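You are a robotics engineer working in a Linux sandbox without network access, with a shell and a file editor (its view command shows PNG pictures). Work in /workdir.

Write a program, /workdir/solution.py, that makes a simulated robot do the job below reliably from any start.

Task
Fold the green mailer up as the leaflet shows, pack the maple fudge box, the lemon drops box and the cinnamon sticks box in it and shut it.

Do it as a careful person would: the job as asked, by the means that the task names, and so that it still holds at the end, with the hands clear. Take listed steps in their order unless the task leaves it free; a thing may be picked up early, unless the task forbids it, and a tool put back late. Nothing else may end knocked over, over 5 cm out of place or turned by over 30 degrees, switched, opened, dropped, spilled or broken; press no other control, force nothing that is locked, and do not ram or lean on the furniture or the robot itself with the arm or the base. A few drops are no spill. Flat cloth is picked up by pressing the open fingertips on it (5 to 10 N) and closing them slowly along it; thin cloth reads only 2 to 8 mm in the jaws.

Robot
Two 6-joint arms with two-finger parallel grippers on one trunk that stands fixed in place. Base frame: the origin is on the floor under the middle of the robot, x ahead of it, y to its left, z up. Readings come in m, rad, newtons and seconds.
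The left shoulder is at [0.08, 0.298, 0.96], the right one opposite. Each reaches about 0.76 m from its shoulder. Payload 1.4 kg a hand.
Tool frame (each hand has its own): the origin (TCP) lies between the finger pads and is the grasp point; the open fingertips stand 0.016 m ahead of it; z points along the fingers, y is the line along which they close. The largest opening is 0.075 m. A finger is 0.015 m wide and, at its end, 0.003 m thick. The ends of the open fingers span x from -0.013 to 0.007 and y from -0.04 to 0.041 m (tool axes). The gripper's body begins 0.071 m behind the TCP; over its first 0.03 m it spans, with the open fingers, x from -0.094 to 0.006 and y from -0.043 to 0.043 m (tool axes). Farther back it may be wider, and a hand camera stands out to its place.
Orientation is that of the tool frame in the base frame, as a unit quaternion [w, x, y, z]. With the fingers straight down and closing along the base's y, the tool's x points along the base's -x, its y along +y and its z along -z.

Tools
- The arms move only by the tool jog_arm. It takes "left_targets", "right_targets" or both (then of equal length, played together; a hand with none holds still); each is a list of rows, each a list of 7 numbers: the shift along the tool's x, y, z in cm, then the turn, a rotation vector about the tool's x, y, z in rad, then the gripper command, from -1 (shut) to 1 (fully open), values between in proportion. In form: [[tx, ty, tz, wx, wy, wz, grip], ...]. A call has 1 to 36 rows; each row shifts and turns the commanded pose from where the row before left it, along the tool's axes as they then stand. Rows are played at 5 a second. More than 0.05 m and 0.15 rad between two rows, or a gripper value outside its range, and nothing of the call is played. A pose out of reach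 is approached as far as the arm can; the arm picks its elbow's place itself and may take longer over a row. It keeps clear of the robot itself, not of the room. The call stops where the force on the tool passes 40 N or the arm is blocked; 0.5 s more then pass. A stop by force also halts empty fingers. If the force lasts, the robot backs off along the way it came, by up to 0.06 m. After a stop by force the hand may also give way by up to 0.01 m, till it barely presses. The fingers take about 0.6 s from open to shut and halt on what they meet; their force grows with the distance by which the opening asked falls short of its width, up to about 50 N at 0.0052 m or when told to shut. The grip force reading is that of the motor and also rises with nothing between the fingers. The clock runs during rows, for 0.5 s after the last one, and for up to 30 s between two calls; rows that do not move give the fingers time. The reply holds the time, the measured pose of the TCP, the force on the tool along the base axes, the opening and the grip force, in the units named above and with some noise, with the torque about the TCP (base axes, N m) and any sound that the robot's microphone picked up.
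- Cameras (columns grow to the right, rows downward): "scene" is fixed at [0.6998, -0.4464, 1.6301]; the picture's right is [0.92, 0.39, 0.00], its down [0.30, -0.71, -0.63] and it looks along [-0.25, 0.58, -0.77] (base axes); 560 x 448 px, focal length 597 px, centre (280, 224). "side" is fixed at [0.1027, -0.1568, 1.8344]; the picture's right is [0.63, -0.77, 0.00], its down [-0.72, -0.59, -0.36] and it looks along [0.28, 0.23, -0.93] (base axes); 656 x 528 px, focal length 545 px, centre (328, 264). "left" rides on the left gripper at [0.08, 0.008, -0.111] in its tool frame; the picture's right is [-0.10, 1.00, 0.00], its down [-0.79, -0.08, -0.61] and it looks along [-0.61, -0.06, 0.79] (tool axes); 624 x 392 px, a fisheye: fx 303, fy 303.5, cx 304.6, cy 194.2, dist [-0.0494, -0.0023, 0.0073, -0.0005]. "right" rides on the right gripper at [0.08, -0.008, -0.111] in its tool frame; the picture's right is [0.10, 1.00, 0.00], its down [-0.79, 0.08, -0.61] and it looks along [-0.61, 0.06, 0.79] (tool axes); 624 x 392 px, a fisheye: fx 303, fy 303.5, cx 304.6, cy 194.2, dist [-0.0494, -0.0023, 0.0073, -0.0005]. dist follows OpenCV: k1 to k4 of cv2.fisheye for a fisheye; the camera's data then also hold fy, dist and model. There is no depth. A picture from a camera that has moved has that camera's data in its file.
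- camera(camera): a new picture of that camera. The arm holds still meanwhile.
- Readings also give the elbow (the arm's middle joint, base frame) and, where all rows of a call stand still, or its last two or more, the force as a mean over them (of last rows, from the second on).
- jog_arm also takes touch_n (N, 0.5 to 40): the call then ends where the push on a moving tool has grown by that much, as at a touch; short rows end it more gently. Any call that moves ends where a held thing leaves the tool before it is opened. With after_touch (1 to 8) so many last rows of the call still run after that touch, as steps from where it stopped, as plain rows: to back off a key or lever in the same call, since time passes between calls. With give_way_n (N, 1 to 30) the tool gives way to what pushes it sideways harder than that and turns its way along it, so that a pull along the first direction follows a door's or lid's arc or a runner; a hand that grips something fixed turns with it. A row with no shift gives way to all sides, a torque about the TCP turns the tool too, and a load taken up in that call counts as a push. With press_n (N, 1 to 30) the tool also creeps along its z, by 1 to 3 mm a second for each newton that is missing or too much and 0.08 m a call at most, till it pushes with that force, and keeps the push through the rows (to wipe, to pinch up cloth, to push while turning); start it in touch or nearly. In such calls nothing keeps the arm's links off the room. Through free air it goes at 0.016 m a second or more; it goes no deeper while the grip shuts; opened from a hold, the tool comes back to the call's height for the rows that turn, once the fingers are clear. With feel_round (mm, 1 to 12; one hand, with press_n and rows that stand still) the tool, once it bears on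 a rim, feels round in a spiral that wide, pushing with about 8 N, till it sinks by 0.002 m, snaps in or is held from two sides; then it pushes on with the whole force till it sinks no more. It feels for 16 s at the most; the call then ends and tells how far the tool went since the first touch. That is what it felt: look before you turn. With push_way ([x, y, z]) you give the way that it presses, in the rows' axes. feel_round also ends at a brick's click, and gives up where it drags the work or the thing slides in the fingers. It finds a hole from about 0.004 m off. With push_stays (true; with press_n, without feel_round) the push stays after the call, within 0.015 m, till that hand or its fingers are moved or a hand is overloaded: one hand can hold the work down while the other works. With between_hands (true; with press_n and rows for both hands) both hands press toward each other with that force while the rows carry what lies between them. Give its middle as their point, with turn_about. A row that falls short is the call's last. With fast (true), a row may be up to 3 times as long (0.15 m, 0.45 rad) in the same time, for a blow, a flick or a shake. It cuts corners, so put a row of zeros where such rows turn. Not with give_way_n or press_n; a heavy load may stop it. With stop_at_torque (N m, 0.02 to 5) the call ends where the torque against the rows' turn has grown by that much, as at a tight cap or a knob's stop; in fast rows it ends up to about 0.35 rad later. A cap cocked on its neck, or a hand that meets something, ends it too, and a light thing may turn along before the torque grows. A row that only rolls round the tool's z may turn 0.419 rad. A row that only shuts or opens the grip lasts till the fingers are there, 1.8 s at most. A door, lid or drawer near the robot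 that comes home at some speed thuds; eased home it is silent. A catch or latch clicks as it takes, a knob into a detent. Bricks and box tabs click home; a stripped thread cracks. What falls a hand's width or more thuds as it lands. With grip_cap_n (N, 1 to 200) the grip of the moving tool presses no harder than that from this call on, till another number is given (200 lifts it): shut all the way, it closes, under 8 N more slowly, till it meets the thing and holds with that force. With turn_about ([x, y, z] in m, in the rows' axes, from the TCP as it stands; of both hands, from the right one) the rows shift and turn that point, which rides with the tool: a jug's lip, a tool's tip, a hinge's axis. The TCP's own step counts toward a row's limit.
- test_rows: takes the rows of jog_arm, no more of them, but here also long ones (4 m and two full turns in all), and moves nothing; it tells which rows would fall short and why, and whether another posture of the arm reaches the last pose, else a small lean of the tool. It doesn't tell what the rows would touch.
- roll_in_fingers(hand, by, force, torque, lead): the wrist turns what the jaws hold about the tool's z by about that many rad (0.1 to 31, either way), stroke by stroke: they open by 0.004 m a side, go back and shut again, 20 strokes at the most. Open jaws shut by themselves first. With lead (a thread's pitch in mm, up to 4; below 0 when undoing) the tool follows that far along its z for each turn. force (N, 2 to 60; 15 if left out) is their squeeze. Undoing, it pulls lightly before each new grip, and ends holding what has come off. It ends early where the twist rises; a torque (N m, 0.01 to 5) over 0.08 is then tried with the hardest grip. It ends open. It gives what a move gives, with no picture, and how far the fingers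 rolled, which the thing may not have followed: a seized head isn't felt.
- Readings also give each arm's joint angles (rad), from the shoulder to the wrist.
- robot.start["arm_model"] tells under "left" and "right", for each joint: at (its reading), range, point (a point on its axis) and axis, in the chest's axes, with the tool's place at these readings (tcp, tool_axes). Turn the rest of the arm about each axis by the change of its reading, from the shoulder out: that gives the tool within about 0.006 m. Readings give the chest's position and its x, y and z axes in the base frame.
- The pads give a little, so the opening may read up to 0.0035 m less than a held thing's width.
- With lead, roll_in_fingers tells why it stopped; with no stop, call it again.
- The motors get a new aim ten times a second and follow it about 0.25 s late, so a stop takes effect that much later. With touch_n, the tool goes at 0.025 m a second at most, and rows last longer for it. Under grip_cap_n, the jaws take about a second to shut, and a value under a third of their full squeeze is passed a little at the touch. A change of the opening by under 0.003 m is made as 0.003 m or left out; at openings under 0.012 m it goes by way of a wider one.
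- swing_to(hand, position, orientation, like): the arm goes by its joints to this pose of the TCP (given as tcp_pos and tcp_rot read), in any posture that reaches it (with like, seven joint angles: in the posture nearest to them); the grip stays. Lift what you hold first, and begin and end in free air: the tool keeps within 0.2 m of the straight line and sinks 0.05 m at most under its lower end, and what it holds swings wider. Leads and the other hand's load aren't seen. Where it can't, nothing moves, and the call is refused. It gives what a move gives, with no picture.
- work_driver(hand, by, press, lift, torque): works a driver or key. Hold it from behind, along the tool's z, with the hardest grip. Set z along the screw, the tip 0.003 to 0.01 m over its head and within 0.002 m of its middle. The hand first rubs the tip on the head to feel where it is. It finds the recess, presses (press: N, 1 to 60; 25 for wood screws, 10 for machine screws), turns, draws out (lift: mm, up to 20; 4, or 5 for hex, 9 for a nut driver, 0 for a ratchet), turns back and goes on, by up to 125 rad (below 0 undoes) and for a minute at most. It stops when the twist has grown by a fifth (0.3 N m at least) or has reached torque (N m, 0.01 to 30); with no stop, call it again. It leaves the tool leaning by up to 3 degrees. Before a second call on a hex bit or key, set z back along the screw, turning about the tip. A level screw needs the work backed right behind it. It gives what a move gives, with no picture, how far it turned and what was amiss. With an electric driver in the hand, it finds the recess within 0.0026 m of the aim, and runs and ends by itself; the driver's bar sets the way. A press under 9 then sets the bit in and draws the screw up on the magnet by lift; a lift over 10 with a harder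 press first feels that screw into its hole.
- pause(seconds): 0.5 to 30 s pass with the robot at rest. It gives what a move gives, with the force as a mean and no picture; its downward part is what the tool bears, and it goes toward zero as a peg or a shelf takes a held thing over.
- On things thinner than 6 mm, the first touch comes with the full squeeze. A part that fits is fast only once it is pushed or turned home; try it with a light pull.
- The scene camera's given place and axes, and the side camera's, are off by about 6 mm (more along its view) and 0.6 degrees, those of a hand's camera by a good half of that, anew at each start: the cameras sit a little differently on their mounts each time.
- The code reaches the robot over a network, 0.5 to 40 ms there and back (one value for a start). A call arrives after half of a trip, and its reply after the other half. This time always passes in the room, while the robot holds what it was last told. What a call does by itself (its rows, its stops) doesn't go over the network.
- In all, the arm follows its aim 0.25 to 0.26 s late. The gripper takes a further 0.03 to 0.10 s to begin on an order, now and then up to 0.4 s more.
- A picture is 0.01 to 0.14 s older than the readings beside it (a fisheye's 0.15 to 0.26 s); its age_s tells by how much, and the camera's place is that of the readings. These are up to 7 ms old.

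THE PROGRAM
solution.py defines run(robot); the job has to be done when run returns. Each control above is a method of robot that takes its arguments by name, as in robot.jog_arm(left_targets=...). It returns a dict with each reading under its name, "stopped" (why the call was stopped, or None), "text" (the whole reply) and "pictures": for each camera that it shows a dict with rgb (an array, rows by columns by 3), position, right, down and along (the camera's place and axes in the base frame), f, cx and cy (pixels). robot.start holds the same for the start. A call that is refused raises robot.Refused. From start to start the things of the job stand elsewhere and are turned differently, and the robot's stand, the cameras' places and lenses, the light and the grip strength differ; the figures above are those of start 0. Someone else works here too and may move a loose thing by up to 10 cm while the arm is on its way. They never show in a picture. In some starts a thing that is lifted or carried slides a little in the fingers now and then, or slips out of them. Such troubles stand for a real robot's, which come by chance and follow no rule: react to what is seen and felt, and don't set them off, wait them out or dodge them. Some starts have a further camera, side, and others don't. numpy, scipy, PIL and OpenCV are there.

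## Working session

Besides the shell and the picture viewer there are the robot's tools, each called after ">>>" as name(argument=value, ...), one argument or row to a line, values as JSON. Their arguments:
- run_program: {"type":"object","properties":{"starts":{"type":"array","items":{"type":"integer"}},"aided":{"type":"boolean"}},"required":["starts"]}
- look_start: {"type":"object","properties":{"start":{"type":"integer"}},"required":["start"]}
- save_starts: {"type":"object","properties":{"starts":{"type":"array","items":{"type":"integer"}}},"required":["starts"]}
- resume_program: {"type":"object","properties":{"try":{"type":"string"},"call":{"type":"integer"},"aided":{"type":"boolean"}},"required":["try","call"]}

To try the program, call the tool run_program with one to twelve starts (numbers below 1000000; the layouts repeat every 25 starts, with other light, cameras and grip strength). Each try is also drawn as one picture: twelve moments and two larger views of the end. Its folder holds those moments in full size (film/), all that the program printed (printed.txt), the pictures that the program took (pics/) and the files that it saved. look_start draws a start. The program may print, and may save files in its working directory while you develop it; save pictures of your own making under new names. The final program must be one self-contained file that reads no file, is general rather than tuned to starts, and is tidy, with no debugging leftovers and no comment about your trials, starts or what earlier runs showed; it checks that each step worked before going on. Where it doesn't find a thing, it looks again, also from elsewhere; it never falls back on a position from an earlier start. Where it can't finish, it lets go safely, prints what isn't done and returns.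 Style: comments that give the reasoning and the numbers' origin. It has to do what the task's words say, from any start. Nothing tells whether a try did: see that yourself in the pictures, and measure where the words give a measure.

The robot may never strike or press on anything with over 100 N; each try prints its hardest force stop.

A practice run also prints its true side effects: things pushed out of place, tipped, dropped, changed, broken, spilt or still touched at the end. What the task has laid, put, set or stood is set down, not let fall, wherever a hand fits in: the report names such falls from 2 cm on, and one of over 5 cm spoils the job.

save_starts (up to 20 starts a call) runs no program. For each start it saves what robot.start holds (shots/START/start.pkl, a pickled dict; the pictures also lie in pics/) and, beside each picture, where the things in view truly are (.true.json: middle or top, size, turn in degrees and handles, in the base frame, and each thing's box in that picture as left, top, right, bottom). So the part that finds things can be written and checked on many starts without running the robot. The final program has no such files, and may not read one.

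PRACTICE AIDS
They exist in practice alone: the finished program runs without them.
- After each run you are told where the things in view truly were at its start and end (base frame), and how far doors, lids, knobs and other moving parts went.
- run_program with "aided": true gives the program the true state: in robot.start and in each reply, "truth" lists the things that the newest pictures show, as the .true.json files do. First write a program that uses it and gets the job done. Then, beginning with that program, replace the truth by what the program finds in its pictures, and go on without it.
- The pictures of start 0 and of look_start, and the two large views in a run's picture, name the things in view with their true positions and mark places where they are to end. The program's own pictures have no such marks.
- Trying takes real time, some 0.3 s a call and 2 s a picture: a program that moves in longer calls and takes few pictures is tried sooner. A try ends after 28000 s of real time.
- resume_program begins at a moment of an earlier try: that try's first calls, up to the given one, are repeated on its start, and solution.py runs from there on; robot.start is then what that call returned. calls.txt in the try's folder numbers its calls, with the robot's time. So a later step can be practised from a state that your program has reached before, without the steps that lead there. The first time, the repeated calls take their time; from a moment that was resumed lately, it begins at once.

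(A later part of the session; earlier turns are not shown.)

>>> run_program(
  starts=[102,104,109,127,124,139,141,143,145,148,140,132],
  aided=true,
)

```text
start 102: the program ran to its end; ended at 2263 s after 1795 calls; force stops 3, the hardest at 47 N; side effects: none; picture: runs/079_start102/film.png
truly, at the start (base frame, m): green mailer middle [0.242, 0.213, 0.751], turned -25.0 degrees; maple fudge box middle [0.44, -0.098, 0.774], turned -45.0 degrees; green mailer inside top [0.244, 0.216, 0.753], turned -25.0 degrees; lemon drops box middle [0.502, -0.035, 0.774], turned -45.0 degrees; cinnamon sticks box middle [0.564, 0.027, 0.774], turned -45.0 degrees; green mailer right back ear middle [0.385, 0.245, 0.751], turned to 0.0 degrees (shut 90.0, open 0.0); green mailer back wall middle [0.281, 0.296, 0.751], turned to -0.0 degrees (shut 90.0, open 0.0); green mailer right outer wall middle [0.359, 0.158, 0.751], turned to -0.0 degrees (shut 90.0, open 0.0); green mailer right wall top middle [0.394, 0.141, 0.751], turned to 0.0 degrees (shut 90.0, open 0.0); green mailer right lid wing middle [0.418, 0.331, 0.751], turned to 0.0 degrees (shut 90.0, open 0.0); green mailer lid middle [0.32, 0.378, 0.751], turned to -0.0 degrees (shut 90.0, open 0.0); green mailer right inner wall middle [0.429, 0.125, 0.751], turned to 0.0 degrees (shut 90.0, open 0.0); green mailer right front ear middle [0.308, 0.081, 0.751], turned to -0.0 degrees (shut 90.0, open 0.0); green mailer front wall middle [0.203, 0.13, 0.751], turned to 0.0 degrees (shut 90.0, open 0.0); green mailer left back ear middle [0.177, 0.344, 0.751], turned to 0.0 degrees (shut 90.0, open 0.0); green mailer left outer wall middle [0.125, 0.267, 0.751], turned to -0.0 degrees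 (shut 90.0, open 0.0)
truly, at the end (base frame, m): green mailer middle [0.315, 0.255, 0.753], turned -76.0 degrees; maple fudge box middle [0.44, -0.098, 0.774], turned -45.0 degrees; green mailer inside top [0.319, 0.256, 0.755], turned -76.0 degrees; lemon drops box middle [0.502, -0.035, 0.774], turned -45.0 degrees; cinnamon sticks box middle [0.564, 0.027, 0.774], turned -45.0 degrees; green mailer left inner wall middle [0.289, 0.358, 0.825], turned to 74.2 degrees (shut 90.0, open 0.0); green mailer left wall top middle [0.281, 0.39, 0.81], turned to 35.2 degrees (shut 90.0, open 0.0); green mailer left lid wing middle [0.393, 0.388, 0.858], turned to -0.6 degrees (shut 90.0, open 0.0); green mailer left outer wall middle [0.287, 0.368, 0.779], turned to 51.4 degrees (shut 90.0, open 0.0); green mailer left front ear middle [0.263, 0.337, 0.785], turned to 87.6 degrees (shut 90.0, open 0.0); green mailer left back ear middle [0.328, 0.354, 0.789], turned to 85.2 degrees (shut 90.0, open 0.0); green mailer tuck flap middle [0.481, 0.299, 0.919], turned to 0.0 degrees (shut 90.0, open 0.0); green mailer lid middle [0.419, 0.283, 0.86], turned to -38.6 degrees (shut 90.0, open 0.0); green mailer front wall middle [0.26, 0.242, 0.788], turned to 91.2 degrees (shut 90.0, open 0.0); green mailer back wall middle [0.375, 0.27, 0.788], turned to 81.1 degrees (shut 90.0, open 0.0); mailer leaflet middle [0.553, 0.485, 0.883], turned -44.0 degrees
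truly, parts that move: green mailer right back ear turns from 90 (shut) to 0 (open) degrees: 0 at the start, -76.3 to 6.4 on the way, -38.7 at the end; green mailer back wall turns from 90 (shut) to 0 (open) degrees: -0 at the start, -0.6 to 91.9 on the way, 81.1 at the end; green mailer right outer wall turns from 90 (shut) to 0 (open) degrees: -0 at the start, -37.4 to 6.5 on the way, -3.3 at the end; green mailer right wall top turns from 90 (shut) to 0 (open) degrees: 0 at the start, -5.7 to 4.6 on the way, -1.5 at the end; green mailer right lid wing turns from 90 (shut) to 0 (open) degrees: 0 at the start, -25.1 to 35.3 on the way, -4.7 at the end; green mailer lid turns from 90 (shut) to 0 (open) degrees: -0 at the start, -67.7 to 39.3 on the way, -38.6 at the end; green mailer right inner wall turns from 90 (shut) to 0 (open) degrees: 0 at the start, -0.2 to 50.5 on the way, 10.3 at the end; green mailer right front ear turns from 90 (shut) to 0 (open) degrees: -0 at the start, -65.9 to 4.9 on the way, -33.3 at the end
While folding the outer L: the inner wall has not gone home.
While folding the outer L: the inner wall has not gone home.
While folding the outer L: the inner wall has not gone home.
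While folding the outer L: the inner wall has not gone home.
While folding the outer L: the inner wall has not gone home.
While folding the outer L: the hand was held up.
While folding the outer L: the inner wall has not gone home.
While folding the outer L: the inner wall has not gone home.
While folding the outer L: the inner wall has not gone home.
While folding the outer L: the inner wall has not gone home.
While folding the outer L: the inner wall has not gone home.
FAILED the outer L does not stay folded
calls 1795 wall 2335 cpu 127

start 104: the program ran to its end; ended at 1559 s after 1142 calls; force stops 0; side effects: none; picture: runs/079_start104/film.png
truly, at the start (base frame, m): green mailer middle [0.417, -0.141, 0.751], turned -80.0 degrees; maple fudge box middle [0.342, -0.53, 0.774], turned -90.0 degrees; green mailer inside top [0.421, -0.141, 0.753], turned -80.0 degrees; lemon drops box middle [0.43, -0.53, 0.774], turned -90.0 degrees; cinnamon sticks box middle [0.518, -0.53, 0.774], turned -90.0 degrees; green mailer left front ear middle [0.308, -0.043, 0.751], turned to -0.0 degrees (shut 90.0, open 0.0); green mailer left outer wall middle [0.395, -0.014, 0.751], turned to -0.0 degrees (shut 90.0, open 0.0); green mailer left wall top middle [0.388, 0.024, 0.751], turned to 0.0 degrees (shut 90.0, open 0.0); green mailer left inner wall middle [0.382, 0.062, 0.751], turned to 0.0 degrees (shut 90.0, open 0.0); green mailer front wall middle [0.327, -0.157, 0.751], turned to 0.0 degrees (shut 90.0, open 0.0); green mailer left back ear middle [0.487, -0.012, 0.751], turned to 0.0 degrees (shut 90.0, open 0.0); green mailer back wall middle [0.508, -0.126, 0.751], turned to -0.0 degrees (shut 90.0, open 0.0); green mailer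 right front ear middle [0.347, -0.27, 0.751], turned to -0.0 degrees (shut 90.0, open 0.0); green mailer right outer wall middle [0.439, -0.268, 0.751], turned to -0.0 degrees (shut 90.0, open 0.0); presents board middle [0.43, -0.53, 0.758], turned -90.0 degrees; green mailer left lid wing middle [0.578, -0.003, 0.751], turned to 0.0 degrees (shut 90.0, open 0.0)
truly, at the end (base frame, m): presents board middle [0.43, -0.53, 0.758], turned -90.0 degrees; blue gym shorts middle [0.47, 0.498, 0.785], its own corners (two of the hem, then the upper outer ends) [[0.501, 0.541, 0.755], [0.403, 0.521, 0.755], [0.404, 0.559, 0.774], [0.48, 0.608, 0.756]], the middle of its top edge [0.384, 0.496, 0.807], 21% lying open; shallow washing basket middle [0.46, 0.49, 0.772], turned 0.0 degrees
truly, parts that move: green mailer left front ear turns from 90 (shut) to 0 (open) degrees: -0 at the start, -69.5 to 144 on the way, 89.5 at the end; green mailer left outer wall turns from 90 (shut) to 0 (open) degrees: -0 at the start, -2.6 to 90.4 on the way, 89.7 at the end; green mailer left wall top turns from 90 (shut) to 0 (open) degrees: 0 at the start, -5.8 to 98.1 on the way, 81.1 at the end; green mailer left inner wall turns from 90 (shut) to 0 (open) degrees: 0 at the start, 0 to 119.5 on the way, 98.3 at the end; green mailer front wall turns from 90 (shut) to 0 (open) degrees: 0 at the start, 0 to 160 on the way, 89.4 at the end; green mailer left back ear turns from 90 (shut) to 0 (open) degrees: 0 at the start, -76.7 to 144.7 on the way, 89.5 at the end; green mailer back wall turns from 90 (shut) to 0 (open) degrees: -0 at the start, -0.4 to 92.4 on the way, 90.7 at the end; green mailer right front ear turns from 90 (shut) to 0 (open) degrees: -0 at the start,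 -69.5 to 157 on the way, 89.5 at the end
The END
calls 1142 wall 1600 cpu 147

start 109: the program ran to its end; ended at 1640 s after 1172 calls; force stops 0; side effects: none; picture: runs/079_start109/film.png
truly, at the start (base frame, m): green mailer middle [0.317, 0.04, 0.751], turned -82.0 degrees; maple fudge box middle [0.242, -0.38, 0.774], turned -90.0 degrees; green mailer inside top [0.321, 0.04, 0.753], turned -82.0 degrees; lemon drops box middle [0.33, -0.38, 0.774], turned -90.0 degrees; cinnamon sticks box middle [0.418, -0.38, 0.774], turned -90.0 degrees; green mailer front wall middle [0.226, 0.027, 0.751], turned to 0.0 degrees (shut 90.0, open 0.0); green mailer right front ear middle [0.244, -0.087, 0.751], turned to -0.0 degrees (shut 90.0, open 0.0); green mailer right outer wall middle [0.335, -0.088, 0.751], turned to -0.0 degrees (shut 90.0, open 0.0); green mailer right wall top middle [0.341, -0.126, 0.751], turned to 0.0 degrees (shut 90.0, open 0.0); green mailer back wall middle [0.409, 0.053, 0.751], turned to -0.0 degrees (shut 90.0, open 0.0); green mailer right back ear middle [0.423, -0.061, 0.751], turned to 0.0 degrees (shut 90.0, open 0.0); green mailer right inner wall middle [0.346, -0.164, 0.751], turned to 0.0 degrees (shut 90.0, open 0.0); presents board middle [0.33, -0.38, 0.758], turned -90.0 degrees; green mailer left front ear middle [0.211, 0.141, 0.751], turned to -0.0 degrees (shut 90.0, open 0.0); green mailer left outer wall middle [0.299, 0.168, 0.751], turned to -0.0 degrees (shut 90.0, open 0.0); green mailer left back ear middle [0.391, 0.167, 0.751], turned to 0.0 degrees (shut 90.0, open 0.0)
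truly, at the end (base frame, m): green mailer middle [0.369, 0.088, 0.751], turned -87.0 degrees; blue gym shorts middle [0.37, 0.648, 0.785], its own corners (two of the hem, then the upper outer ends) [[0.401, 0.691, 0.755], [0.303, 0.671, 0.755], [0.304, 0.709, 0.774], [0.38, 0.758, 0.756]], the middle of its top edge [0.284, 0.646, 0.807], 21% lying open; presents board middle [0.33, -0.38, 0.758], turned -90.0 degrees; shallow washing basket middle [0.36, 0.64, 0.772], turned 0.0 degrees; green mailer left wall top middle [0.363, 0.178, 0.823], turned to 80.1 degrees (shut 90.0, open 0.0)
truly, parts that move: green mailer front wall turns from 90 (shut) to 0 (open) degrees: 0 at the start, 0 to 159.6 on the way, 89.4 at the end; green mailer right front ear turns from 90 (shut) to 0 (open) degrees: -0 at the start, -68.5 to 155.6 on the way, 89.5 at the end; green mailer right outer wall turns from 90 (shut) to 0 (open) degrees: -0 at the start, -1.8 to 90.4 on the way, 89.7 at the end; green mailer right wall top turns from 90 (shut) to 0 (open) degrees: 0 at the start, -5.1 to 98.2 on the way, 79.9 at the end; green mailer back wall turns from 90 (shut) to 0 (open) degrees: -0 at the start, -0.2 to 97.5 on the way, 90.9 at the end; green mailer right back ear turns from 90 (shut) to 0 (open) degrees: 0 at the start, -70.2 to 155.9 on the way, 89.5 at the end; green mailer right inner wall turns from 90 (shut) to 0 (open) degrees: 0 at the start, -0.3 to 120.6 on the way, 99.4 at the end; green mailer left front ear turns from 90 (shut) to 0 (open) degrees: -0 at the start, -68.5 to 146.1 on the way, 89.5 at the end
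While packing the lemon drops box: it is not where it was.
The END
calls 1172 wall 1747 cpu 187

start 127: the program ran to its end; ended at 1812 s after 1287 calls; force stops 0; side effects: none; picture: runs/079_start127/film.png
truly, at the start (base frame, m): green mailer middle [0.242, 0.213, 0.751], turned -25.0 degrees; maple fudge box middle [0.44, -0.098, 0.774], turned -45.0 degrees; green mailer inside top [0.244, 0.216, 0.753], turned -25.0 degrees; lemon drops box middle [0.502, -0.035, 0.774], turned -45.0 degrees; cinnamon sticks box middle [0.564, 0.027, 0.774], turned -45.0 degrees; green mailer right back ear middle [0.385, 0.245, 0.751], turned to 0.0 degrees (shut 90.0, open 0.0); green mailer right outer wall middle [0.359, 0.158, 0.751], turned to -0.0 degrees (shut 90.0, open 0.0); green mailer right wall top middle [0.394, 0.141, 0.751], turned to 0.0 degrees (shut 90.0, open 0.0); green mailer back wall middle [0.281, 0.296, 0.751], turned to -0.0 degrees (shut 90.0, open 0.0); green mailer right inner wall middle [0.429, 0.125, 0.751], turned to 0.0 degrees (shut 90.0, open 0.0); green mailer right front ear middle [0.308, 0.081, 0.751], turned to -0.0 degrees (shut 90.0, open 0.0); green mailer right lid wing middle [0.418, 0.331, 0.751], turned to 0.0 degrees (shut 90.0, open 0.0); green mailer front wall middle [0.203, 0.13, 0.751], turned to 0.0 degrees (shut 90.0, open 0.0); green mailer lid middle [0.32, 0.378, 0.751], turned to -0.0 degrees (shut 90.0, open 0.0); green mailer left back ear middle [0.177, 0.344, 0.751], turned to 0.0 degrees (shut 90.0, open 0.0); green mailer left outer wall middle [0.125, 0.267, 0.751], turned to -0.0 degrees (shut 90.0, open 0.0)
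truly, at the end (base frame, m): green mailer left wall top middle [0.316, 0.244, 0.823], turned to 80.3 degrees (shut 90.0, open 0.0); green mailer left outer wall middle [0.317, 0.247, 0.787], turned to 89.7 degrees (shut 90.0, open 0.0); green mailer left inner wall middle [0.316, 0.24, 0.789], turned to 99.0 degrees (shut 90.0, open 0.0); green mailer left lid wing middle [0.318, 0.234, 0.794], turned to 92.2 degrees (shut 90.0, open 0.0); mailer leaflet middle [0.553, 0.485, 0.883], turned -44.0 degrees; green mailer lid middle [0.312, 0.153, 0.82], turned to 91.5 degrees (shut 90.0, open 0.0)
truly, parts that move: green mailer right back ear turns from 90 (shut) to 0 (open) degrees: 0 at the start, -68.8 to 159.7 on the way, 89.5 at the end; green mailer right outer wall turns from 90 (shut) to 0 (open) degrees: -0 at the start, -3.1 to 90.4 on the way, 89.7 at the end; green mailer right wall top turns from 90 (shut) to 0 (open) degrees: 0 at the start, -5.6 to 98.1 on the way, 82 at the end; green mailer back wall turns from 90 (shut) to 0 (open) degrees: -0 at the start, -0.1 to 91.1 on the way, 90.9 at the end; green mailer right inner wall turns from 90 (shut) to 0 (open) degrees: 0 at the start, 0 to 107.6 on the way, 97.3 at the end; green mailer right front ear turns from 90 (shut) to 0 (open) degrees: -0 at the start, -58.2 to 151.9 on the way, 89.5 at the end; green mailer right lid wing turns from 90 (shut) to 0 (open) degrees: 0 at the start, -15.8 to 165.3 on the way, 97.4 at the end; green mailer front wall turns from 90 (shut) to 0 (open) degrees: 0 at the start, 0 to 156.4 on the way, 89.3 at the end
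While packing the lemon drops box: it is not where it was.
The END
calls 1287 wall 1747 cpu 150

start 124: the program ran to its end; ended at 1444 s after 1073 calls; force stops 1, the hardest at 40 N; side effects: none; picture: runs/079_start124/film.png
truly, at the start (base frame, m): green mailer middle [0.355, 0.204, 0.751], turned -64.0 degrees; maple fudge box middle [0.546, -0.133, 0.774], turned -45.0 degrees; green mailer inside top [0.358, 0.206, 0.753], turned -64.0 degrees; lemon drops box middle [0.608, -0.071, 0.774], turned -45.0 degrees; cinnamon sticks box middle [0.67, -0.008, 0.774], turned -45.0 degrees; green mailer left outer wall middle [0.298, 0.32, 0.751], turned to -0.0 degrees (shut 90.0, open 0.0); green mailer front wall middle [0.272, 0.164, 0.751], turned to 0.0 degrees (shut 90.0, open 0.0); green mailer left front ear middle [0.223, 0.268, 0.751], turned to -0.0 degrees (shut 90.0, open 0.0); green mailer back wall middle [0.437, 0.245, 0.751], turned to -0.0 degrees (shut 90.0, open 0.0); green mailer left wall top middle [0.281, 0.355, 0.751], turned to 0.0 degrees (shut 90.0, open 0.0); green mailer left back ear middle [0.385, 0.348, 0.751], turned to 0.0 degrees (shut 90.0, open 0.0); green mailer left inner wall middle [0.264, 0.389, 0.751], turned to 0.0 degrees (shut 90.0, open 0.0); green mailer right outer wall middle [0.411, 0.089, 0.751], turned to -0.0 degrees (shut 90.0, open 0.0); green mailer right front ear middle [0.324, 0.061, 0.751], turned to -0.0 degrees (shut 90.0, open 0.0); green mailer right back ear middle [0.487, 0.141, 0.751], turned to 0.0 degrees (shut 90.0, open 0.0); green mailer lid middle [0.518, 0.285, 0.751], turned to -0.0 degrees (shut 90.0, open 0.0)
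truly, at the end (base frame, m): green mailer left wall top middle [0.35, 0.15, 0.823], turned to 79.7 degrees (shut 90.0, open 0.0)
truly, parts that move: green mailer left outer wall turns from 90 (shut) to 0 (open) degrees: -0 at the start, -4.4 to 90.4 on the way, 89.7 at the end; green mailer front wall turns from 90 (shut) to 0 (open) degrees: 0 at the start, 0 to 161 on the way, 89.4 at the end; green mailer left front ear turns from 90 (shut) to 0 (open) degrees: -0 at the start, -72.3 to 145.4 on the way, 89.5 at the end; green mailer back wall turns from 90 (shut) to 0 (open) degrees: -0 at the start, -0.4 to 103.6 on the way, 90.9 at the end; green mailer left wall top turns from 90 (shut) to 0 (open) degrees: 0 at the start, -6 to 94.5 on the way, 79.7 at the end; green mailer left back ear turns from 90 (shut) to 0 (open) degrees: 0 at the start, -53.4 to 145.4 on the way, 89.5 at the end; green mailer left inner wall turns from 90 (shut) to 0 (open) degrees: 0 at the start, 0 to 111.7 on the way, 99.6 at the end; green mailer right outer wall turns from 90 (shut) to 0 (open) degrees: -0 at the start, -2.4 to 90.4 on the way, 89.7 at the end
While packing the cinnamon sticks box: it is not where it was.
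The END
calls 1073 wall 1457 cpu 106

start 139: the program ran to its end; ended at 1597 s after 1200 calls; force stops 0; side effects: none; picture: runs/079_start139/film.png
truly, at the start (base frame, m): green mailer middle [0.319, 0.226, 0.751], turned -78.0 degrees; maple fudge box middle [0.546, -0.133, 0.774], turned -45.0 degrees; green mailer inside top [0.323, 0.227, 0.753], turned -78.0 degrees; lemon drops box middle [0.608, -0.071, 0.774], turned -45.0 degrees; cinnamon sticks box middle [0.67, -0.009, 0.774], turned -45.0 degrees; green mailer right inner wall middle [0.362, 0.024, 0.751], turned to 0.0 degrees (shut 90.0, open 0.0); green mailer right wall top middle [0.354, 0.062, 0.751], turned to 0.0 degrees (shut 90.0, open 0.0); green mailer right outer wall middle [0.346, 0.1, 0.751], turned to -0.0 degrees (shut 90.0, open 0.0); green mailer back wall middle [0.409, 0.245, 0.751], turned to -0.0 degrees (shut 90.0, open 0.0); green mailer front wall middle [0.229, 0.207, 0.751], turned to 0.0 degrees (shut 90.0, open 0.0); green mailer right front ear middle [0.255, 0.094, 0.751], turned to -0.0 degrees (shut 90.0, open 0.0); green mailer left outer wall middle [0.292, 0.352, 0.751], turned to -0.0 degrees (shut 90.0, open 0.0); green mailer left back ear middle [0.383, 0.358, 0.751], turned to 0.0 degrees (shut 90.0, open 0.0); green mailer right back ear middle [0.432, 0.132, 0.751], turned to 0.0 degrees (shut 90.0, open 0.0); green mailer left front ear middle [0.206, 0.32, 0.751], turned to -0.0 degrees (shut 90.0, open 0.0); green mailer left wall top middle [0.284, 0.39, 0.751], turned to 0.0 degrees (shut 90.0, open 0.0)
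truly, at the end (base frame, m): green mailer left wall top middle [0.304, 0.283, 0.823], turned to 80.4 degrees (shut 90.0, open 0.0); green mailer left front ear middle [0.273, 0.281, 0.786], turned to 89.5 degrees (shut 90.0, open 0.0); green mailer left outer wall middle [0.304, 0.286, 0.787], turned to 89.7 degrees (shut 90.0, open 0.0); green mailer left inner wall middle [0.305, 0.279, 0.789], turned to 98.9 degrees (shut 90.0, open 0.0); green mailer left lid wing middle [0.307, 0.271, 0.794], turned to 97.8 degrees (shut 90.0, open 0.0); green mailer lid middle [0.309, 0.193, 0.82], turned to 91.5 degrees (shut 90.0, open 0.0); green mailer front wall middle [0.252, 0.19, 0.787], turned to 89.4 degrees (shut 90.0, open 0.0); green mailer tuck flap middle [0.255, 0.19, 0.786], turned to 88.1 degrees (shut 90.0, open 0.0)
truly, parts that move: green mailer right inner wall turns from 90 (shut) to 0 (open) degrees: 0 at the start, 0 to 111.3 on the way, 99.4 at the end; green mailer right wall top turns from 90 (shut) to 0 (open) degrees: 0 at the start, -5.7 to 98.3 on the way, 79.9 at the end; green mailer right outer wall turns from 90 (shut) to 0 (open) degrees: -0 at the start, -4.5 to 90.4 on the way, 89.7 at the end; green mailer back wall turns from 90 (shut) to 0 (open) degrees: -0 at the start, -0.2 to 93.6 on the way, 91.1 at the end; green mailer front wall turns from 90 (shut) to 0 (open) degrees: 0 at the start, 0 to 160 on the way, 89.4 at the end; green mailer right front ear turns from 90 (shut) to 0 (open) degrees: -0 at the start, -69.3 to 152.1 on the way, 89.5 at the end; green mailer left outer wall turns from 90 (shut) to 0 (open) degrees: -0 at the start, -1.5 to 90.4 on the way, 89.7 at the end; green mailer left back ear turns from 90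 (shut) to 0 (open) degrees: 0 at the start, -76.9 to 144.4 on the way, 89.5 at the end
While folding the inner L: the edge has slipped out of the pinch.
The END
calls 1200 wall 1593 cpu 110

start 141: the program ran to its end; ended at 1644 s after 1213 calls; force stops 0; side effects: none; picture: runs/079_start141/film.png
truly, at the start (base frame, m): green mailer middle [0.317, 0.299, 0.751], turned -65.0 degrees; maple fudge box middle [0.546, -0.062, 0.774], turned -45.0 degrees; green mailer inside top [0.32, 0.3, 0.753], turned -65.0 degrees; lemon drops box middle [0.608, 0.0, 0.774], turned -45.0 degrees; cinnamon sticks box middle [0.67, 0.062, 0.774], turned -45.0 degrees; green mailer front wall middle [0.234, 0.26, 0.751], turned to 0.0 degrees (shut 90.0, open 0.0); green mailer right front ear middle [0.284, 0.156, 0.751], turned to -0.0 degrees (shut 90.0, open 0.0); green mailer right outer wall middle [0.371, 0.182, 0.751], turned to -0.0 degrees (shut 90.0, open 0.0); green mailer back wall middle [0.4, 0.338, 0.751], turned to -0.0 degrees (shut 90.0, open 0.0); green mailer left front ear middle [0.186, 0.364, 0.751], turned to -0.0 degrees (shut 90.0, open 0.0); green mailer left outer wall middle [0.262, 0.415, 0.751], turned to -0.0 degrees (shut 90.0, open 0.0); green mailer right wall top middle [0.388, 0.147, 0.751], turned to 0.0 degrees (shut 90.0, open 0.0); green mailer right back ear middle [0.448, 0.233, 0.751], turned to 0.0 degrees (shut 90.0, open 0.0); green mailer left back ear middle [0.35, 0.441, 0.751], turned to 0.0 degrees (shut 90.0, open 0.0); green mailer left wall top middle [0.246, 0.451, 0.751], turned to 0.0 degrees (shut 90.0, open 0.0); green mailer right inner wall middle [0.404, 0.112, 0.751], turned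 to 0.0 degrees (shut 90.0, open 0.0)
truly, at the end (base frame, m): green mailer left wall top middle [0.323, 0.317, 0.823], turned to 80.1 degrees (shut 90.0, open 0.0); green mailer left front ear middle [0.291, 0.314, 0.786], turned to 89.5 degrees (shut 90.0, open 0.0); green mailer left outer wall middle [0.322, 0.32, 0.787], turned to 89.7 degrees (shut 90.0, open 0.0); green mailer left lid wing middle [0.326, 0.309, 0.794], turned to 91.1 degrees (shut 90.0, open 0.0); green mailer left inner wall middle [0.323, 0.313, 0.789], turned to 99.2 degrees (shut 90.0, open 0.0); green mailer lid middle [0.333, 0.228, 0.82], turned to 91.5 degrees (shut 90.0, open 0.0); green mailer front wall middle [0.276, 0.221, 0.787], turned to 89.4 degrees (shut 90.0, open 0.0); green mailer tuck flap middle [0.279, 0.221, 0.786], turned to 88.1 degrees (shut 90.0, open 0.0); green mailer back wall middle [0.388, 0.234, 0.787], turned to 90.9 degrees (shut 90.0, open 0.0)
truly, parts that move: green mailer front wall turns from 90 (shut) to 0 (open) degrees: 0 at the start, 0 to 160.1 on the way, 89.4 at the end; green mailer right front ear turns from 90 (shut) to 0 (open) degrees: -0 at the start, -69.5 to 151.7 on the way, 89.5 at the end; green mailer right outer wall turns from 90 (shut) to 0 (open) degrees: -0 at the start, -5.4 to 90.4 on the way, 89.7 at the end; green mailer back wall turns from 90 (shut) to 0 (open) degrees: -0 at the start, -0.2 to 107.5 on the way, 90.9 at the end; green mailer left front ear turns from 90 (shut) to 0 (open) degrees: -0 at the start, -69.5 to 145.7 on the way, 89.5 at the end; green mailer left outer wall turns from 90 (shut) to 0 (open) degrees: -0 at the start, -2.9 to 90.4 on the way, 89.7 at the end; green mailer right wall top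 turns from 90 (shut) to 0 (open) degrees: 0 at the start, -5.9 to 98.1 on the way, 81.5 at the end; green mailer right back ear turns from 90 (shut) to 0 (open) degrees: 0 at the start, -74.9 to 159.5 on the way, 89.5 at the end
While packing the maple fudge box: it is not where it was.
The END
calls 1213 wall 1597 cpu 125

start 143: the program ran to its end; ended at 1621 s after 1202 calls; force stops 0; side effects: none; picture: runs/079_start143/film.png
truly, at the start (base frame, m): green mailer middle [0.288, 0.154, 0.751], turned -52.0 degrees; maple fudge box middle [0.51, -0.168, 0.774], turned -45.0 degrees; green mailer inside top [0.291, 0.156, 0.753], turned -52.0 degrees; lemon drops box middle [0.573, -0.106, 0.774], turned -45.0 degrees; cinnamon sticks box middle [0.635, -0.044, 0.774], turned -45.0 degrees; green mailer right outer wall middle [0.368, 0.053, 0.751], turned to -0.0 degrees (shut 90.0, open 0.0); green mailer front wall middle [0.216, 0.097, 0.751], turned to 0.0 degrees (shut 90.0, open 0.0); green mailer back wall middle [0.36, 0.211, 0.751], turned to -0.0 degrees (shut 90.0, open 0.0); green mailer right front ear middle [0.288, 0.007, 0.751], turned to -0.0 degrees (shut 90.0, open 0.0); green mailer right back ear middle [0.43, 0.12, 0.751], turned to 0.0 degrees (shut 90.0, open 0.0); green mailer right wall top middle [0.392, 0.023, 0.751], turned to 0.0 degrees (shut 90.0, open 0.0); green mailer right inner wall middle [0.416, -0.007, 0.751], turned to 0.0 degrees (shut 90.0, open 0.0); green mailer left outer wall middle [0.208, 0.255, 0.751], turned to -0.0 degrees (shut 90.0, open 0.0); green mailer left front ear middle [0.145, 0.188, 0.751], turned to -0.0 degrees (shut 90.0, open 0.0); green mailer left back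 ear middle [0.287, 0.301, 0.751], turned to 0.0 degrees (shut 90.0, open 0.0); green mailer lid middle [0.431, 0.268, 0.751], turned to -0.0 degrees (shut 90.0, open 0.0)
truly, at the end (base frame, m): green mailer left wall top middle [0.284, 0.182, 0.823], turned to 80.5 degrees (shut 90.0, open 0.0); green mailer left inner wall middle [0.286, 0.178, 0.789], turned to 98.8 degrees (shut 90.0, open 0.0)
truly, parts that move: green mailer right outer wall turns from 90 (shut) to 0 (open) degrees: -0 at the start, -5.9 to 90.4 on the way, 89.7 at the end; green mailer front wall turns from 90 (shut) to 0 (open) degrees: 0 at the start, 0 to 161.4 on the way, 89.3 at the end; green mailer back wall turns from 90 (shut) to 0 (open) degrees: -0 at the start, -0.3 to 91.1 on the way, 91.1 at the end; green mailer right front ear turns from 90 (shut) to 0 (open) degrees: -0 at the start, -73.4 to 151.5 on the way, 89.5 at the end; green mailer right back ear turns from 90 (shut) to 0 (open) degrees: 0 at the start, -63.7 to 156.4 on the way, 89.5 at the end; green mailer right wall top turns from 90 (shut) to 0 (open) degrees: 0 at the start, -5.9 to 98.1 on the way, 79.4 at the end; green mailer right inner wall turns from 90 (shut) to 0 (open) degrees: 0 at the start, 0 to 119.7 on the way, 99.9 at the end; green mailer left outer wall turns from 90 (shut) to 0 (open) degrees: -0 at the start, -5.2 to 90.4 on the way, 89.7 at the end
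While packing the lemon drops box: it is not where it was.
While packing the lemon drops box: a finger has come down on it.
The END
calls 1202 wall 1667 cpu 128

start 145: the program ran to its end; ended at 1569 s after 1136 calls; force stops 0; side effects: none; picture: runs/079_start145/film.png
truly, at the start (base frame, m): green mailer middle [0.322, 0.164, 0.751], turned -16.0 degrees; maple fudge box middle [0.51, -0.168, 0.774], turned -45.0 degrees; green mailer inside top [0.323, 0.168, 0.753], turned -16.0 degrees; lemon drops box middle [0.573, -0.106, 0.774], turned -45.0 degrees; cinnamon sticks box middle [0.635, -0.044, 0.774], turned -45.0 degrees; green mailer front wall middle [0.296, 0.076, 0.751], turned to 0.0 degrees (shut 90.0, open 0.0); green mailer back wall middle [0.348, 0.253, 0.751], turned to -0.0 degrees (shut 90.0, open 0.0); green mailer left outer wall middle [0.199, 0.201, 0.751], turned to -0.0 degrees (shut 90.0, open 0.0); green mailer left front ear middle [0.186, 0.11, 0.751], turned to -0.0 degrees (shut 90.0, open 0.0); green mailer left back ear middle [0.238, 0.284, 0.751], turned to 0.0 degrees (shut 90.0, open 0.0); green mailer left wall top middle [0.161, 0.212, 0.751], turned to 0.0 degrees (shut 90.0, open 0.0); green mailer right outer wall middle [0.446, 0.128, 0.751], turned to -0.0 degrees (shut 90.0, open 0.0); green mailer right front ear middle [0.407, 0.045, 0.751], turned to -0.0 degrees (shut 90.0, open 0.0); green mailer right back ear middle [0.458, 0.219, 0.751], turned to 0.0 degrees (shut 90.0, open 0.0); green mailer left inner wall middle [0.125, 0.223, 0.751], turned to 0.0 degrees (shut 90.0, open 0.0); green mailer right wall top middle [0.483, 0.117, 0.751], turned to 0.0 degrees (shut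 90.0, open 0.0)
truly, at the end (base frame, m): green mailer left wall top middle [0.341, 0.186, 0.823], turned to 79.8 degrees (shut 90.0, open 0.0); green mailer left outer wall middle [0.34, 0.189, 0.787], turned to 89.7 degrees (shut 90.0, open 0.0); green mailer left inner wall middle [0.342, 0.182, 0.789], turned to 99.5 degrees (shut 90.0, open 0.0); green mailer left lid wing middle [0.347, 0.176, 0.794], turned to 96.8 degrees (shut 90.0, open 0.0); mailer leaflet middle [0.599, 0.459, 0.883], turned -45.0 degrees
truly, parts that move: green mailer front wall turns from 90 (shut) to 0 (open) degrees: 0 at the start, 0 to 158.6 on the way, 89.4 at the end; green mailer back wall turns from 90 (shut) to 0 (open) degrees: -0 at the start, -0.5 to 106.8 on the way, 91 at the end; green mailer left outer wall turns from 90 (shut) to 0 (open) degrees: -0 at the start, -1.3 to 90.4 on the way, 89.7 at the end; green mailer left front ear turns from 90 (shut) to 0 (open) degrees: -0 at the start, -65.3 to 148.9 on the way, 89.5 at the end; green mailer left back ear turns from 90 (shut) to 0 (open) degrees: 0 at the start, -74.5 to 145.2 on the way, 89.5 at the end; green mailer left wall top turns from 90 (shut) to 0 (open) degrees: 0 at the start, -5.6 to 98.1 on the way, 79.8 at the end; green mailer right outer wall turns from 90 (shut) to 0 (open) degrees: -0 at the start, -2 to 90.4 on the way, 89.7 at the end; green mailer right front ear turns from 90 (shut) to 0 (open) degrees: -0 at the start, -65.3 to 157.4 on the way, 89.5 at the end
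While packing the lemon drops box: it is not where it was.
The END
calls 1136 wall 1582 cpu 130

start 148: the program ran to its end; ended at 1550 s after 1117 calls; force stops 0; side effects: none; picture: runs/079_start148/film.png
truly, at the start (base frame, m): green mailer middle [0.388, 0.165, 0.751], turned -69.0 degrees; maple fudge box middle [0.546, -0.133, 0.774], turned -45.0 degrees; green mailer inside top [0.392, 0.166, 0.753], turned -69.0 degrees; lemon drops box middle [0.608, -0.071, 0.774], turned -45.0 degrees; cinnamon sticks box middle [0.67, -0.009, 0.774], turned -45.0 degrees; green mailer left outer wall middle [0.342, 0.285, 0.751], turned to -0.0 degrees (shut 90.0, open 0.0); green mailer left front ear middle [0.263, 0.24, 0.751], turned to -0.0 degrees (shut 90.0, open 0.0); green mailer front wall middle [0.303, 0.132, 0.751], turned to 0.0 degrees (shut 90.0, open 0.0); green mailer left wall top middle [0.328, 0.322, 0.751], turned to 0.0 degrees (shut 90.0, open 0.0); green mailer left back ear middle [0.432, 0.305, 0.751], turned to 0.0 degrees (shut 90.0, open 0.0); green mailer left inner wall middle [0.315, 0.357, 0.751], turned to 0.0 degrees (shut 90.0, open 0.0); green mailer back wall middle [0.474, 0.198, 0.751], turned to -0.0 degrees (shut 90.0, open 0.0); green mailer right front ear middle [0.345, 0.025, 0.751], turned to -0.0 degrees (shut 90.0, open 0.0); green mailer right inner wall middle [0.462, -0.028, 0.751], turned to 0.0 degrees (shut 90.0, open 0.0); green mailer right wall top middle [0.448, 0.008, 0.751], turned to 0.0 degrees (shut 90.0, open 0.0); green mailer right outer wall middle [0.435, 0.044, 0.751], turned to -0.0 degrees (shut 90.0, open 0.0)
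truly, at the end (base frame, m): green mailer middle [0.356, 0.093, 0.751], turned -68.0 degrees; green mailer left wall top middle [0.323, 0.176, 0.823], turned to 81.1 degrees (shut 90.0, open 0.0); green mailer left outer wall middle [0.321, 0.18, 0.787], turned to 89.7 degrees (shut 90.0, open 0.0)
truly, parts that move: green mailer left outer wall turns from 90 (shut) to 0 (open) degrees: -0 at the start, -3.3 to 90.4 on the way, 89.7 at the end; green mailer left front ear turns from 90 (shut) to 0 (open) degrees: -0 at the start, -66 to 146.8 on the way, 89.5 at the end; green mailer front wall turns from 90 (shut) to 0 (open) degrees: 0 at the start, 0 to 159.6 on the way, 89.4 at the end; green mailer left wall top turns from 90 (shut) to 0 (open) degrees: 0 at the start, -5.9 to 98.2 on the way, 81.1 at the end; green mailer left back ear turns from 90 (shut) to 0 (open) degrees: 0 at the start, -69.6 to 145 on the way, 89.5 at the end; green mailer left inner wall turns from 90 (shut) to 0 (open) degrees: 0 at the start, 0 to 118.9 on the way, 98.3 at the end; green mailer back wall turns from 90 (shut) to 0 (open) degrees: -0 at the start, -0.4 to 91.1 on the way, 91.1 at the end; green mailer right front ear turns from 90 (shut) to 0 (open) degrees: -0 at the start, -66 to 155.1 on the way, 89.5 at the end
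The END
calls 1117 wall 1488 cpu 109

start 140: the program ran to its end; ended at 1527 s after 1122 calls; force stops 0; side effects: none; picture: runs/079_start140/film.png
truly, at the start (base frame, m): green mailer middle [0.323, 0.206, 0.751], turned -7.0 degrees; maple fudge box middle [0.511, -0.098, 0.774], turned -45.0 degrees; green mailer inside top [0.323, 0.21, 0.753], turned -7.0 degrees; lemon drops box middle [0.573, -0.035, 0.774], turned -45.0 degrees; cinnamon sticks box middle [0.635, 0.027, 0.774], turned -45.0 degrees; green mailer front wall middle [0.311, 0.115, 0.751], turned to 0.0 degrees (shut 90.0, open 0.0); green mailer left front ear middle [0.197, 0.131, 0.751], turned to -0.0 degrees (shut 90.0, open 0.0); green mailer left outer wall middle [0.195, 0.223, 0.751], turned to -0.0 degrees (shut 90.0, open 0.0); green mailer back wall middle [0.334, 0.297, 0.751], turned to -0.0 degrees (shut 90.0, open 0.0); green mailer right front ear middle [0.425, 0.101, 0.751], turned to -0.0 degrees (shut 90.0, open 0.0); green mailer left wall top middle [0.156, 0.228, 0.751], turned to 0.0 degrees (shut 90.0, open 0.0); green mailer right outer wall middle [0.45, 0.189, 0.751], turned to -0.0 degrees (shut 90.0, open 0.0); green mailer left back ear middle [0.22, 0.311, 0.751], turned to 0.0 degrees (shut 90.0, open 0.0); green mailer left inner wall middle [0.118, 0.232, 0.751], turned to 0.0 degrees (shut 90.0, open 0.0); green mailer right back ear middle [0.448, 0.281, 0.751], turned to 0.0 degrees (shut 90.0, open 0.0); green mailer right wall top middle [0.489, 0.184, 0.751], turned to 0.0 degrees (shut 90.0, open 0.0)
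truly, at the end (base frame, m): green mailer left wall top middle [0.331, 0.252, 0.823], turned to 80.3 degrees (shut 90.0, open 0.0); green mailer left outer wall middle [0.331, 0.255, 0.787], turned to 89.7 degrees (shut 90.0, open 0.0); green mailer left inner wall middle [0.331, 0.248, 0.789], turned to 99.0 degrees (shut 90.0, open 0.0); green mailer left lid wing middle [0.334, 0.243, 0.794], turned to 92.8 degrees (shut 90.0, open 0.0); green mailer lid middle [0.335, 0.162, 0.82], turned to 91.5 degrees (shut 90.0, open 0.0); green mailer front wall middle [0.278, 0.16, 0.787], turned to 89.3 degrees (shut 90.0, open 0.0)
truly, parts that move: green mailer front wall turns from 90 (shut) to 0 (open) degrees: 0 at the start, 0 to 158.4 on the way, 89.3 at the end; green mailer left front ear turns from 90 (shut) to 0 (open) degrees: -0 at the start, -62 to 147.3 on the way, 89.5 at the end; green mailer left outer wall turns from 90 (shut) to 0 (open) degrees: -0 at the start, -3.4 to 90.4 on the way, 89.7 at the end; green mailer back wall turns from 90 (shut) to 0 (open) degrees: -0 at the start, -0.3 to 92.7 on the way, 91.1 at the end; green mailer right front ear turns from 90 (shut) to 0 (open) degrees: -0 at the start, -62 to 151.9 on the way, 89.5 at the end; green mailer left wall top turns from 90 (shut) to 0 (open) degrees: 0 at the start, -5.7 to 95 on the way, 80.3 at the end; green mailer right outer wall turns from 90 (shut) to 0 (open) degrees: -0 at the start, -6.2 to 90.4 on the way, 89.7 at the end; green mailer left back ear turns from 90 (shut) to 0 (open) degrees: 0 at the start, -74.7 to 142.5 on the way, 89.5 at the end
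While packing the cinnamon sticks box: it is not where it was.
The END
calls 1122 wall 1564 cpu 126

start 132: the program ran to its end; ended at 1838 s after 1244 calls; force stops 1, the hardest at 40 N; side effects: none; picture: runs/079_start132/film.png
truly, at the start (base frame, m): green mailer middle [0.385, 0.273, 0.751], turned -49.0 degrees; maple fudge box middle [0.581, -0.027, 0.774], turned -45.0 degrees; green mailer inside top [0.388, 0.276, 0.753], turned -49.0 degrees; lemon drops box middle [0.643, 0.035, 0.774], turned -45.0 degrees; cinnamon sticks box middle [0.706, 0.097, 0.774], turned -45.0 degrees; green mailer left front ear middle [0.241, 0.3, 0.751], turned to -0.0 degrees (shut 90.0, open 0.0); green mailer front wall middle [0.316, 0.213, 0.751], turned to 0.0 degrees (shut 90.0, open 0.0); green mailer left outer wall middle [0.3, 0.37, 0.751], turned to -0.0 degrees (shut 90.0, open 0.0); green mailer left wall top middle [0.275, 0.4, 0.751], turned to 0.0 degrees (shut 90.0, open 0.0); green mailer left inner wall middle [0.25, 0.428, 0.751], turned to 0.0 degrees (shut 90.0, open 0.0); green mailer left back ear middle [0.378, 0.419, 0.751], turned to 0.0 degrees (shut 90.0, open 0.0); green mailer back wall middle [0.454, 0.334, 0.751], turned to -0.0 degrees (shut 90.0, open 0.0); green mailer right front ear middle [0.393, 0.127, 0.751], turned to -0.0 degrees (shut 90.0, open 0.0); green mailer right outer wall middle [0.47, 0.176, 0.751], turned to -0.0 degrees (shut 90.0, open 0.0); green mailer right back ear middle [0.529, 0.246, 0.751], turned to 0.0 degrees (shut 90.0, open 0.0); green mailer right wall top middle [0.496, 0.147, 0.751], turned to 0.0 degrees (shut 90.0, open 0.0)
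truly, at the end (base frame, m): green mailer middle [0.334, 0.237, 0.751], turned -84.0 degrees; green mailer inside top [0.338, 0.238, 0.753], turned -84.0 degrees; green mailer left wall top middle [0.325, 0.327, 0.823], turned to 80.9 degrees (shut 90.0, open 0.0); green mailer left front ear middle [0.294, 0.324, 0.786], turned to 89.5 degrees (shut 90.0, open 0.0); green mailer left outer wall middle [0.325, 0.33, 0.787], turned to 89.7 degrees (shut 90.0, open 0.0); green mailer left lid wing middle [0.328, 0.318, 0.794], turned to 91.8 degrees (shut 90.0, open 0.0); green mailer left inner wall middle [0.325, 0.323, 0.789], turned to 98.4 degrees (shut 90.0, open 0.0); green mailer lid middle [0.335, 0.237, 0.82], turned to 91.5 degrees (shut 90.0, open 0.0); green mailer front wall middle [0.278, 0.231, 0.787], turned to 89.4 degrees (shut 90.0, open 0.0); green mailer tuck flap middle [0.281, 0.232, 0.786], turned to 88.1 degrees (shut 90.0, open 0.0); green mailer back wall middle [0.39, 0.243, 0.787], turned to 90.9 degrees (shut 90.0, open 0.0); green mailer right wall top middle [0.343, 0.147, 0.823], turned to 80.0 degrees (shut 90.0, open 0.0)
truly, parts that move: green mailer left front ear turns from 90 (shut) to 0 (open) degrees: -0 at the start, -64.5 to 146 on the way, 89.5 at the end; green mailer front wall turns from 90 (shut) to 0 (open) degrees: 0 at the start, 0 to 158.2 on the way, 89.4 at the end; green mailer left outer wall turns from 90 (shut) to 0 (open) degrees: -0 at the start, -2.9 to 90.4 on the way, 89.7 at the end; green mailer left wall top turns from 90 (shut) to 0 (open) degrees: 0 at the start, -5.9 to 98.2 on the way, 80.9 at the end; green mailer left inner wall turns from 90 (shut) to 0 (open) degrees: 0 at the start, 0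 to 106.9 on the way, 98.4 at the end; green mailer left back ear turns from 90 (shut) to 0 (open) degrees: 0 at the start, -71.2 to 150.4 on the way, 89.5 at the end; green mailer back wall turns from 90 (shut) to 0 (open) degrees: -0 at the start, -0.3 to 91.3 on the way, 90.9 at the end; green mailer right front ear turns from 90 (shut) to 0 (open) degrees: -0 at the start, -64.5 to 158.9 on the way, 89.5 at the end
While folding the front: the edge has slipped out of the pinch.
While packing the cinnamon sticks box: it is not where it was.
The END
calls 1244 wall 1886 cpu 256
```

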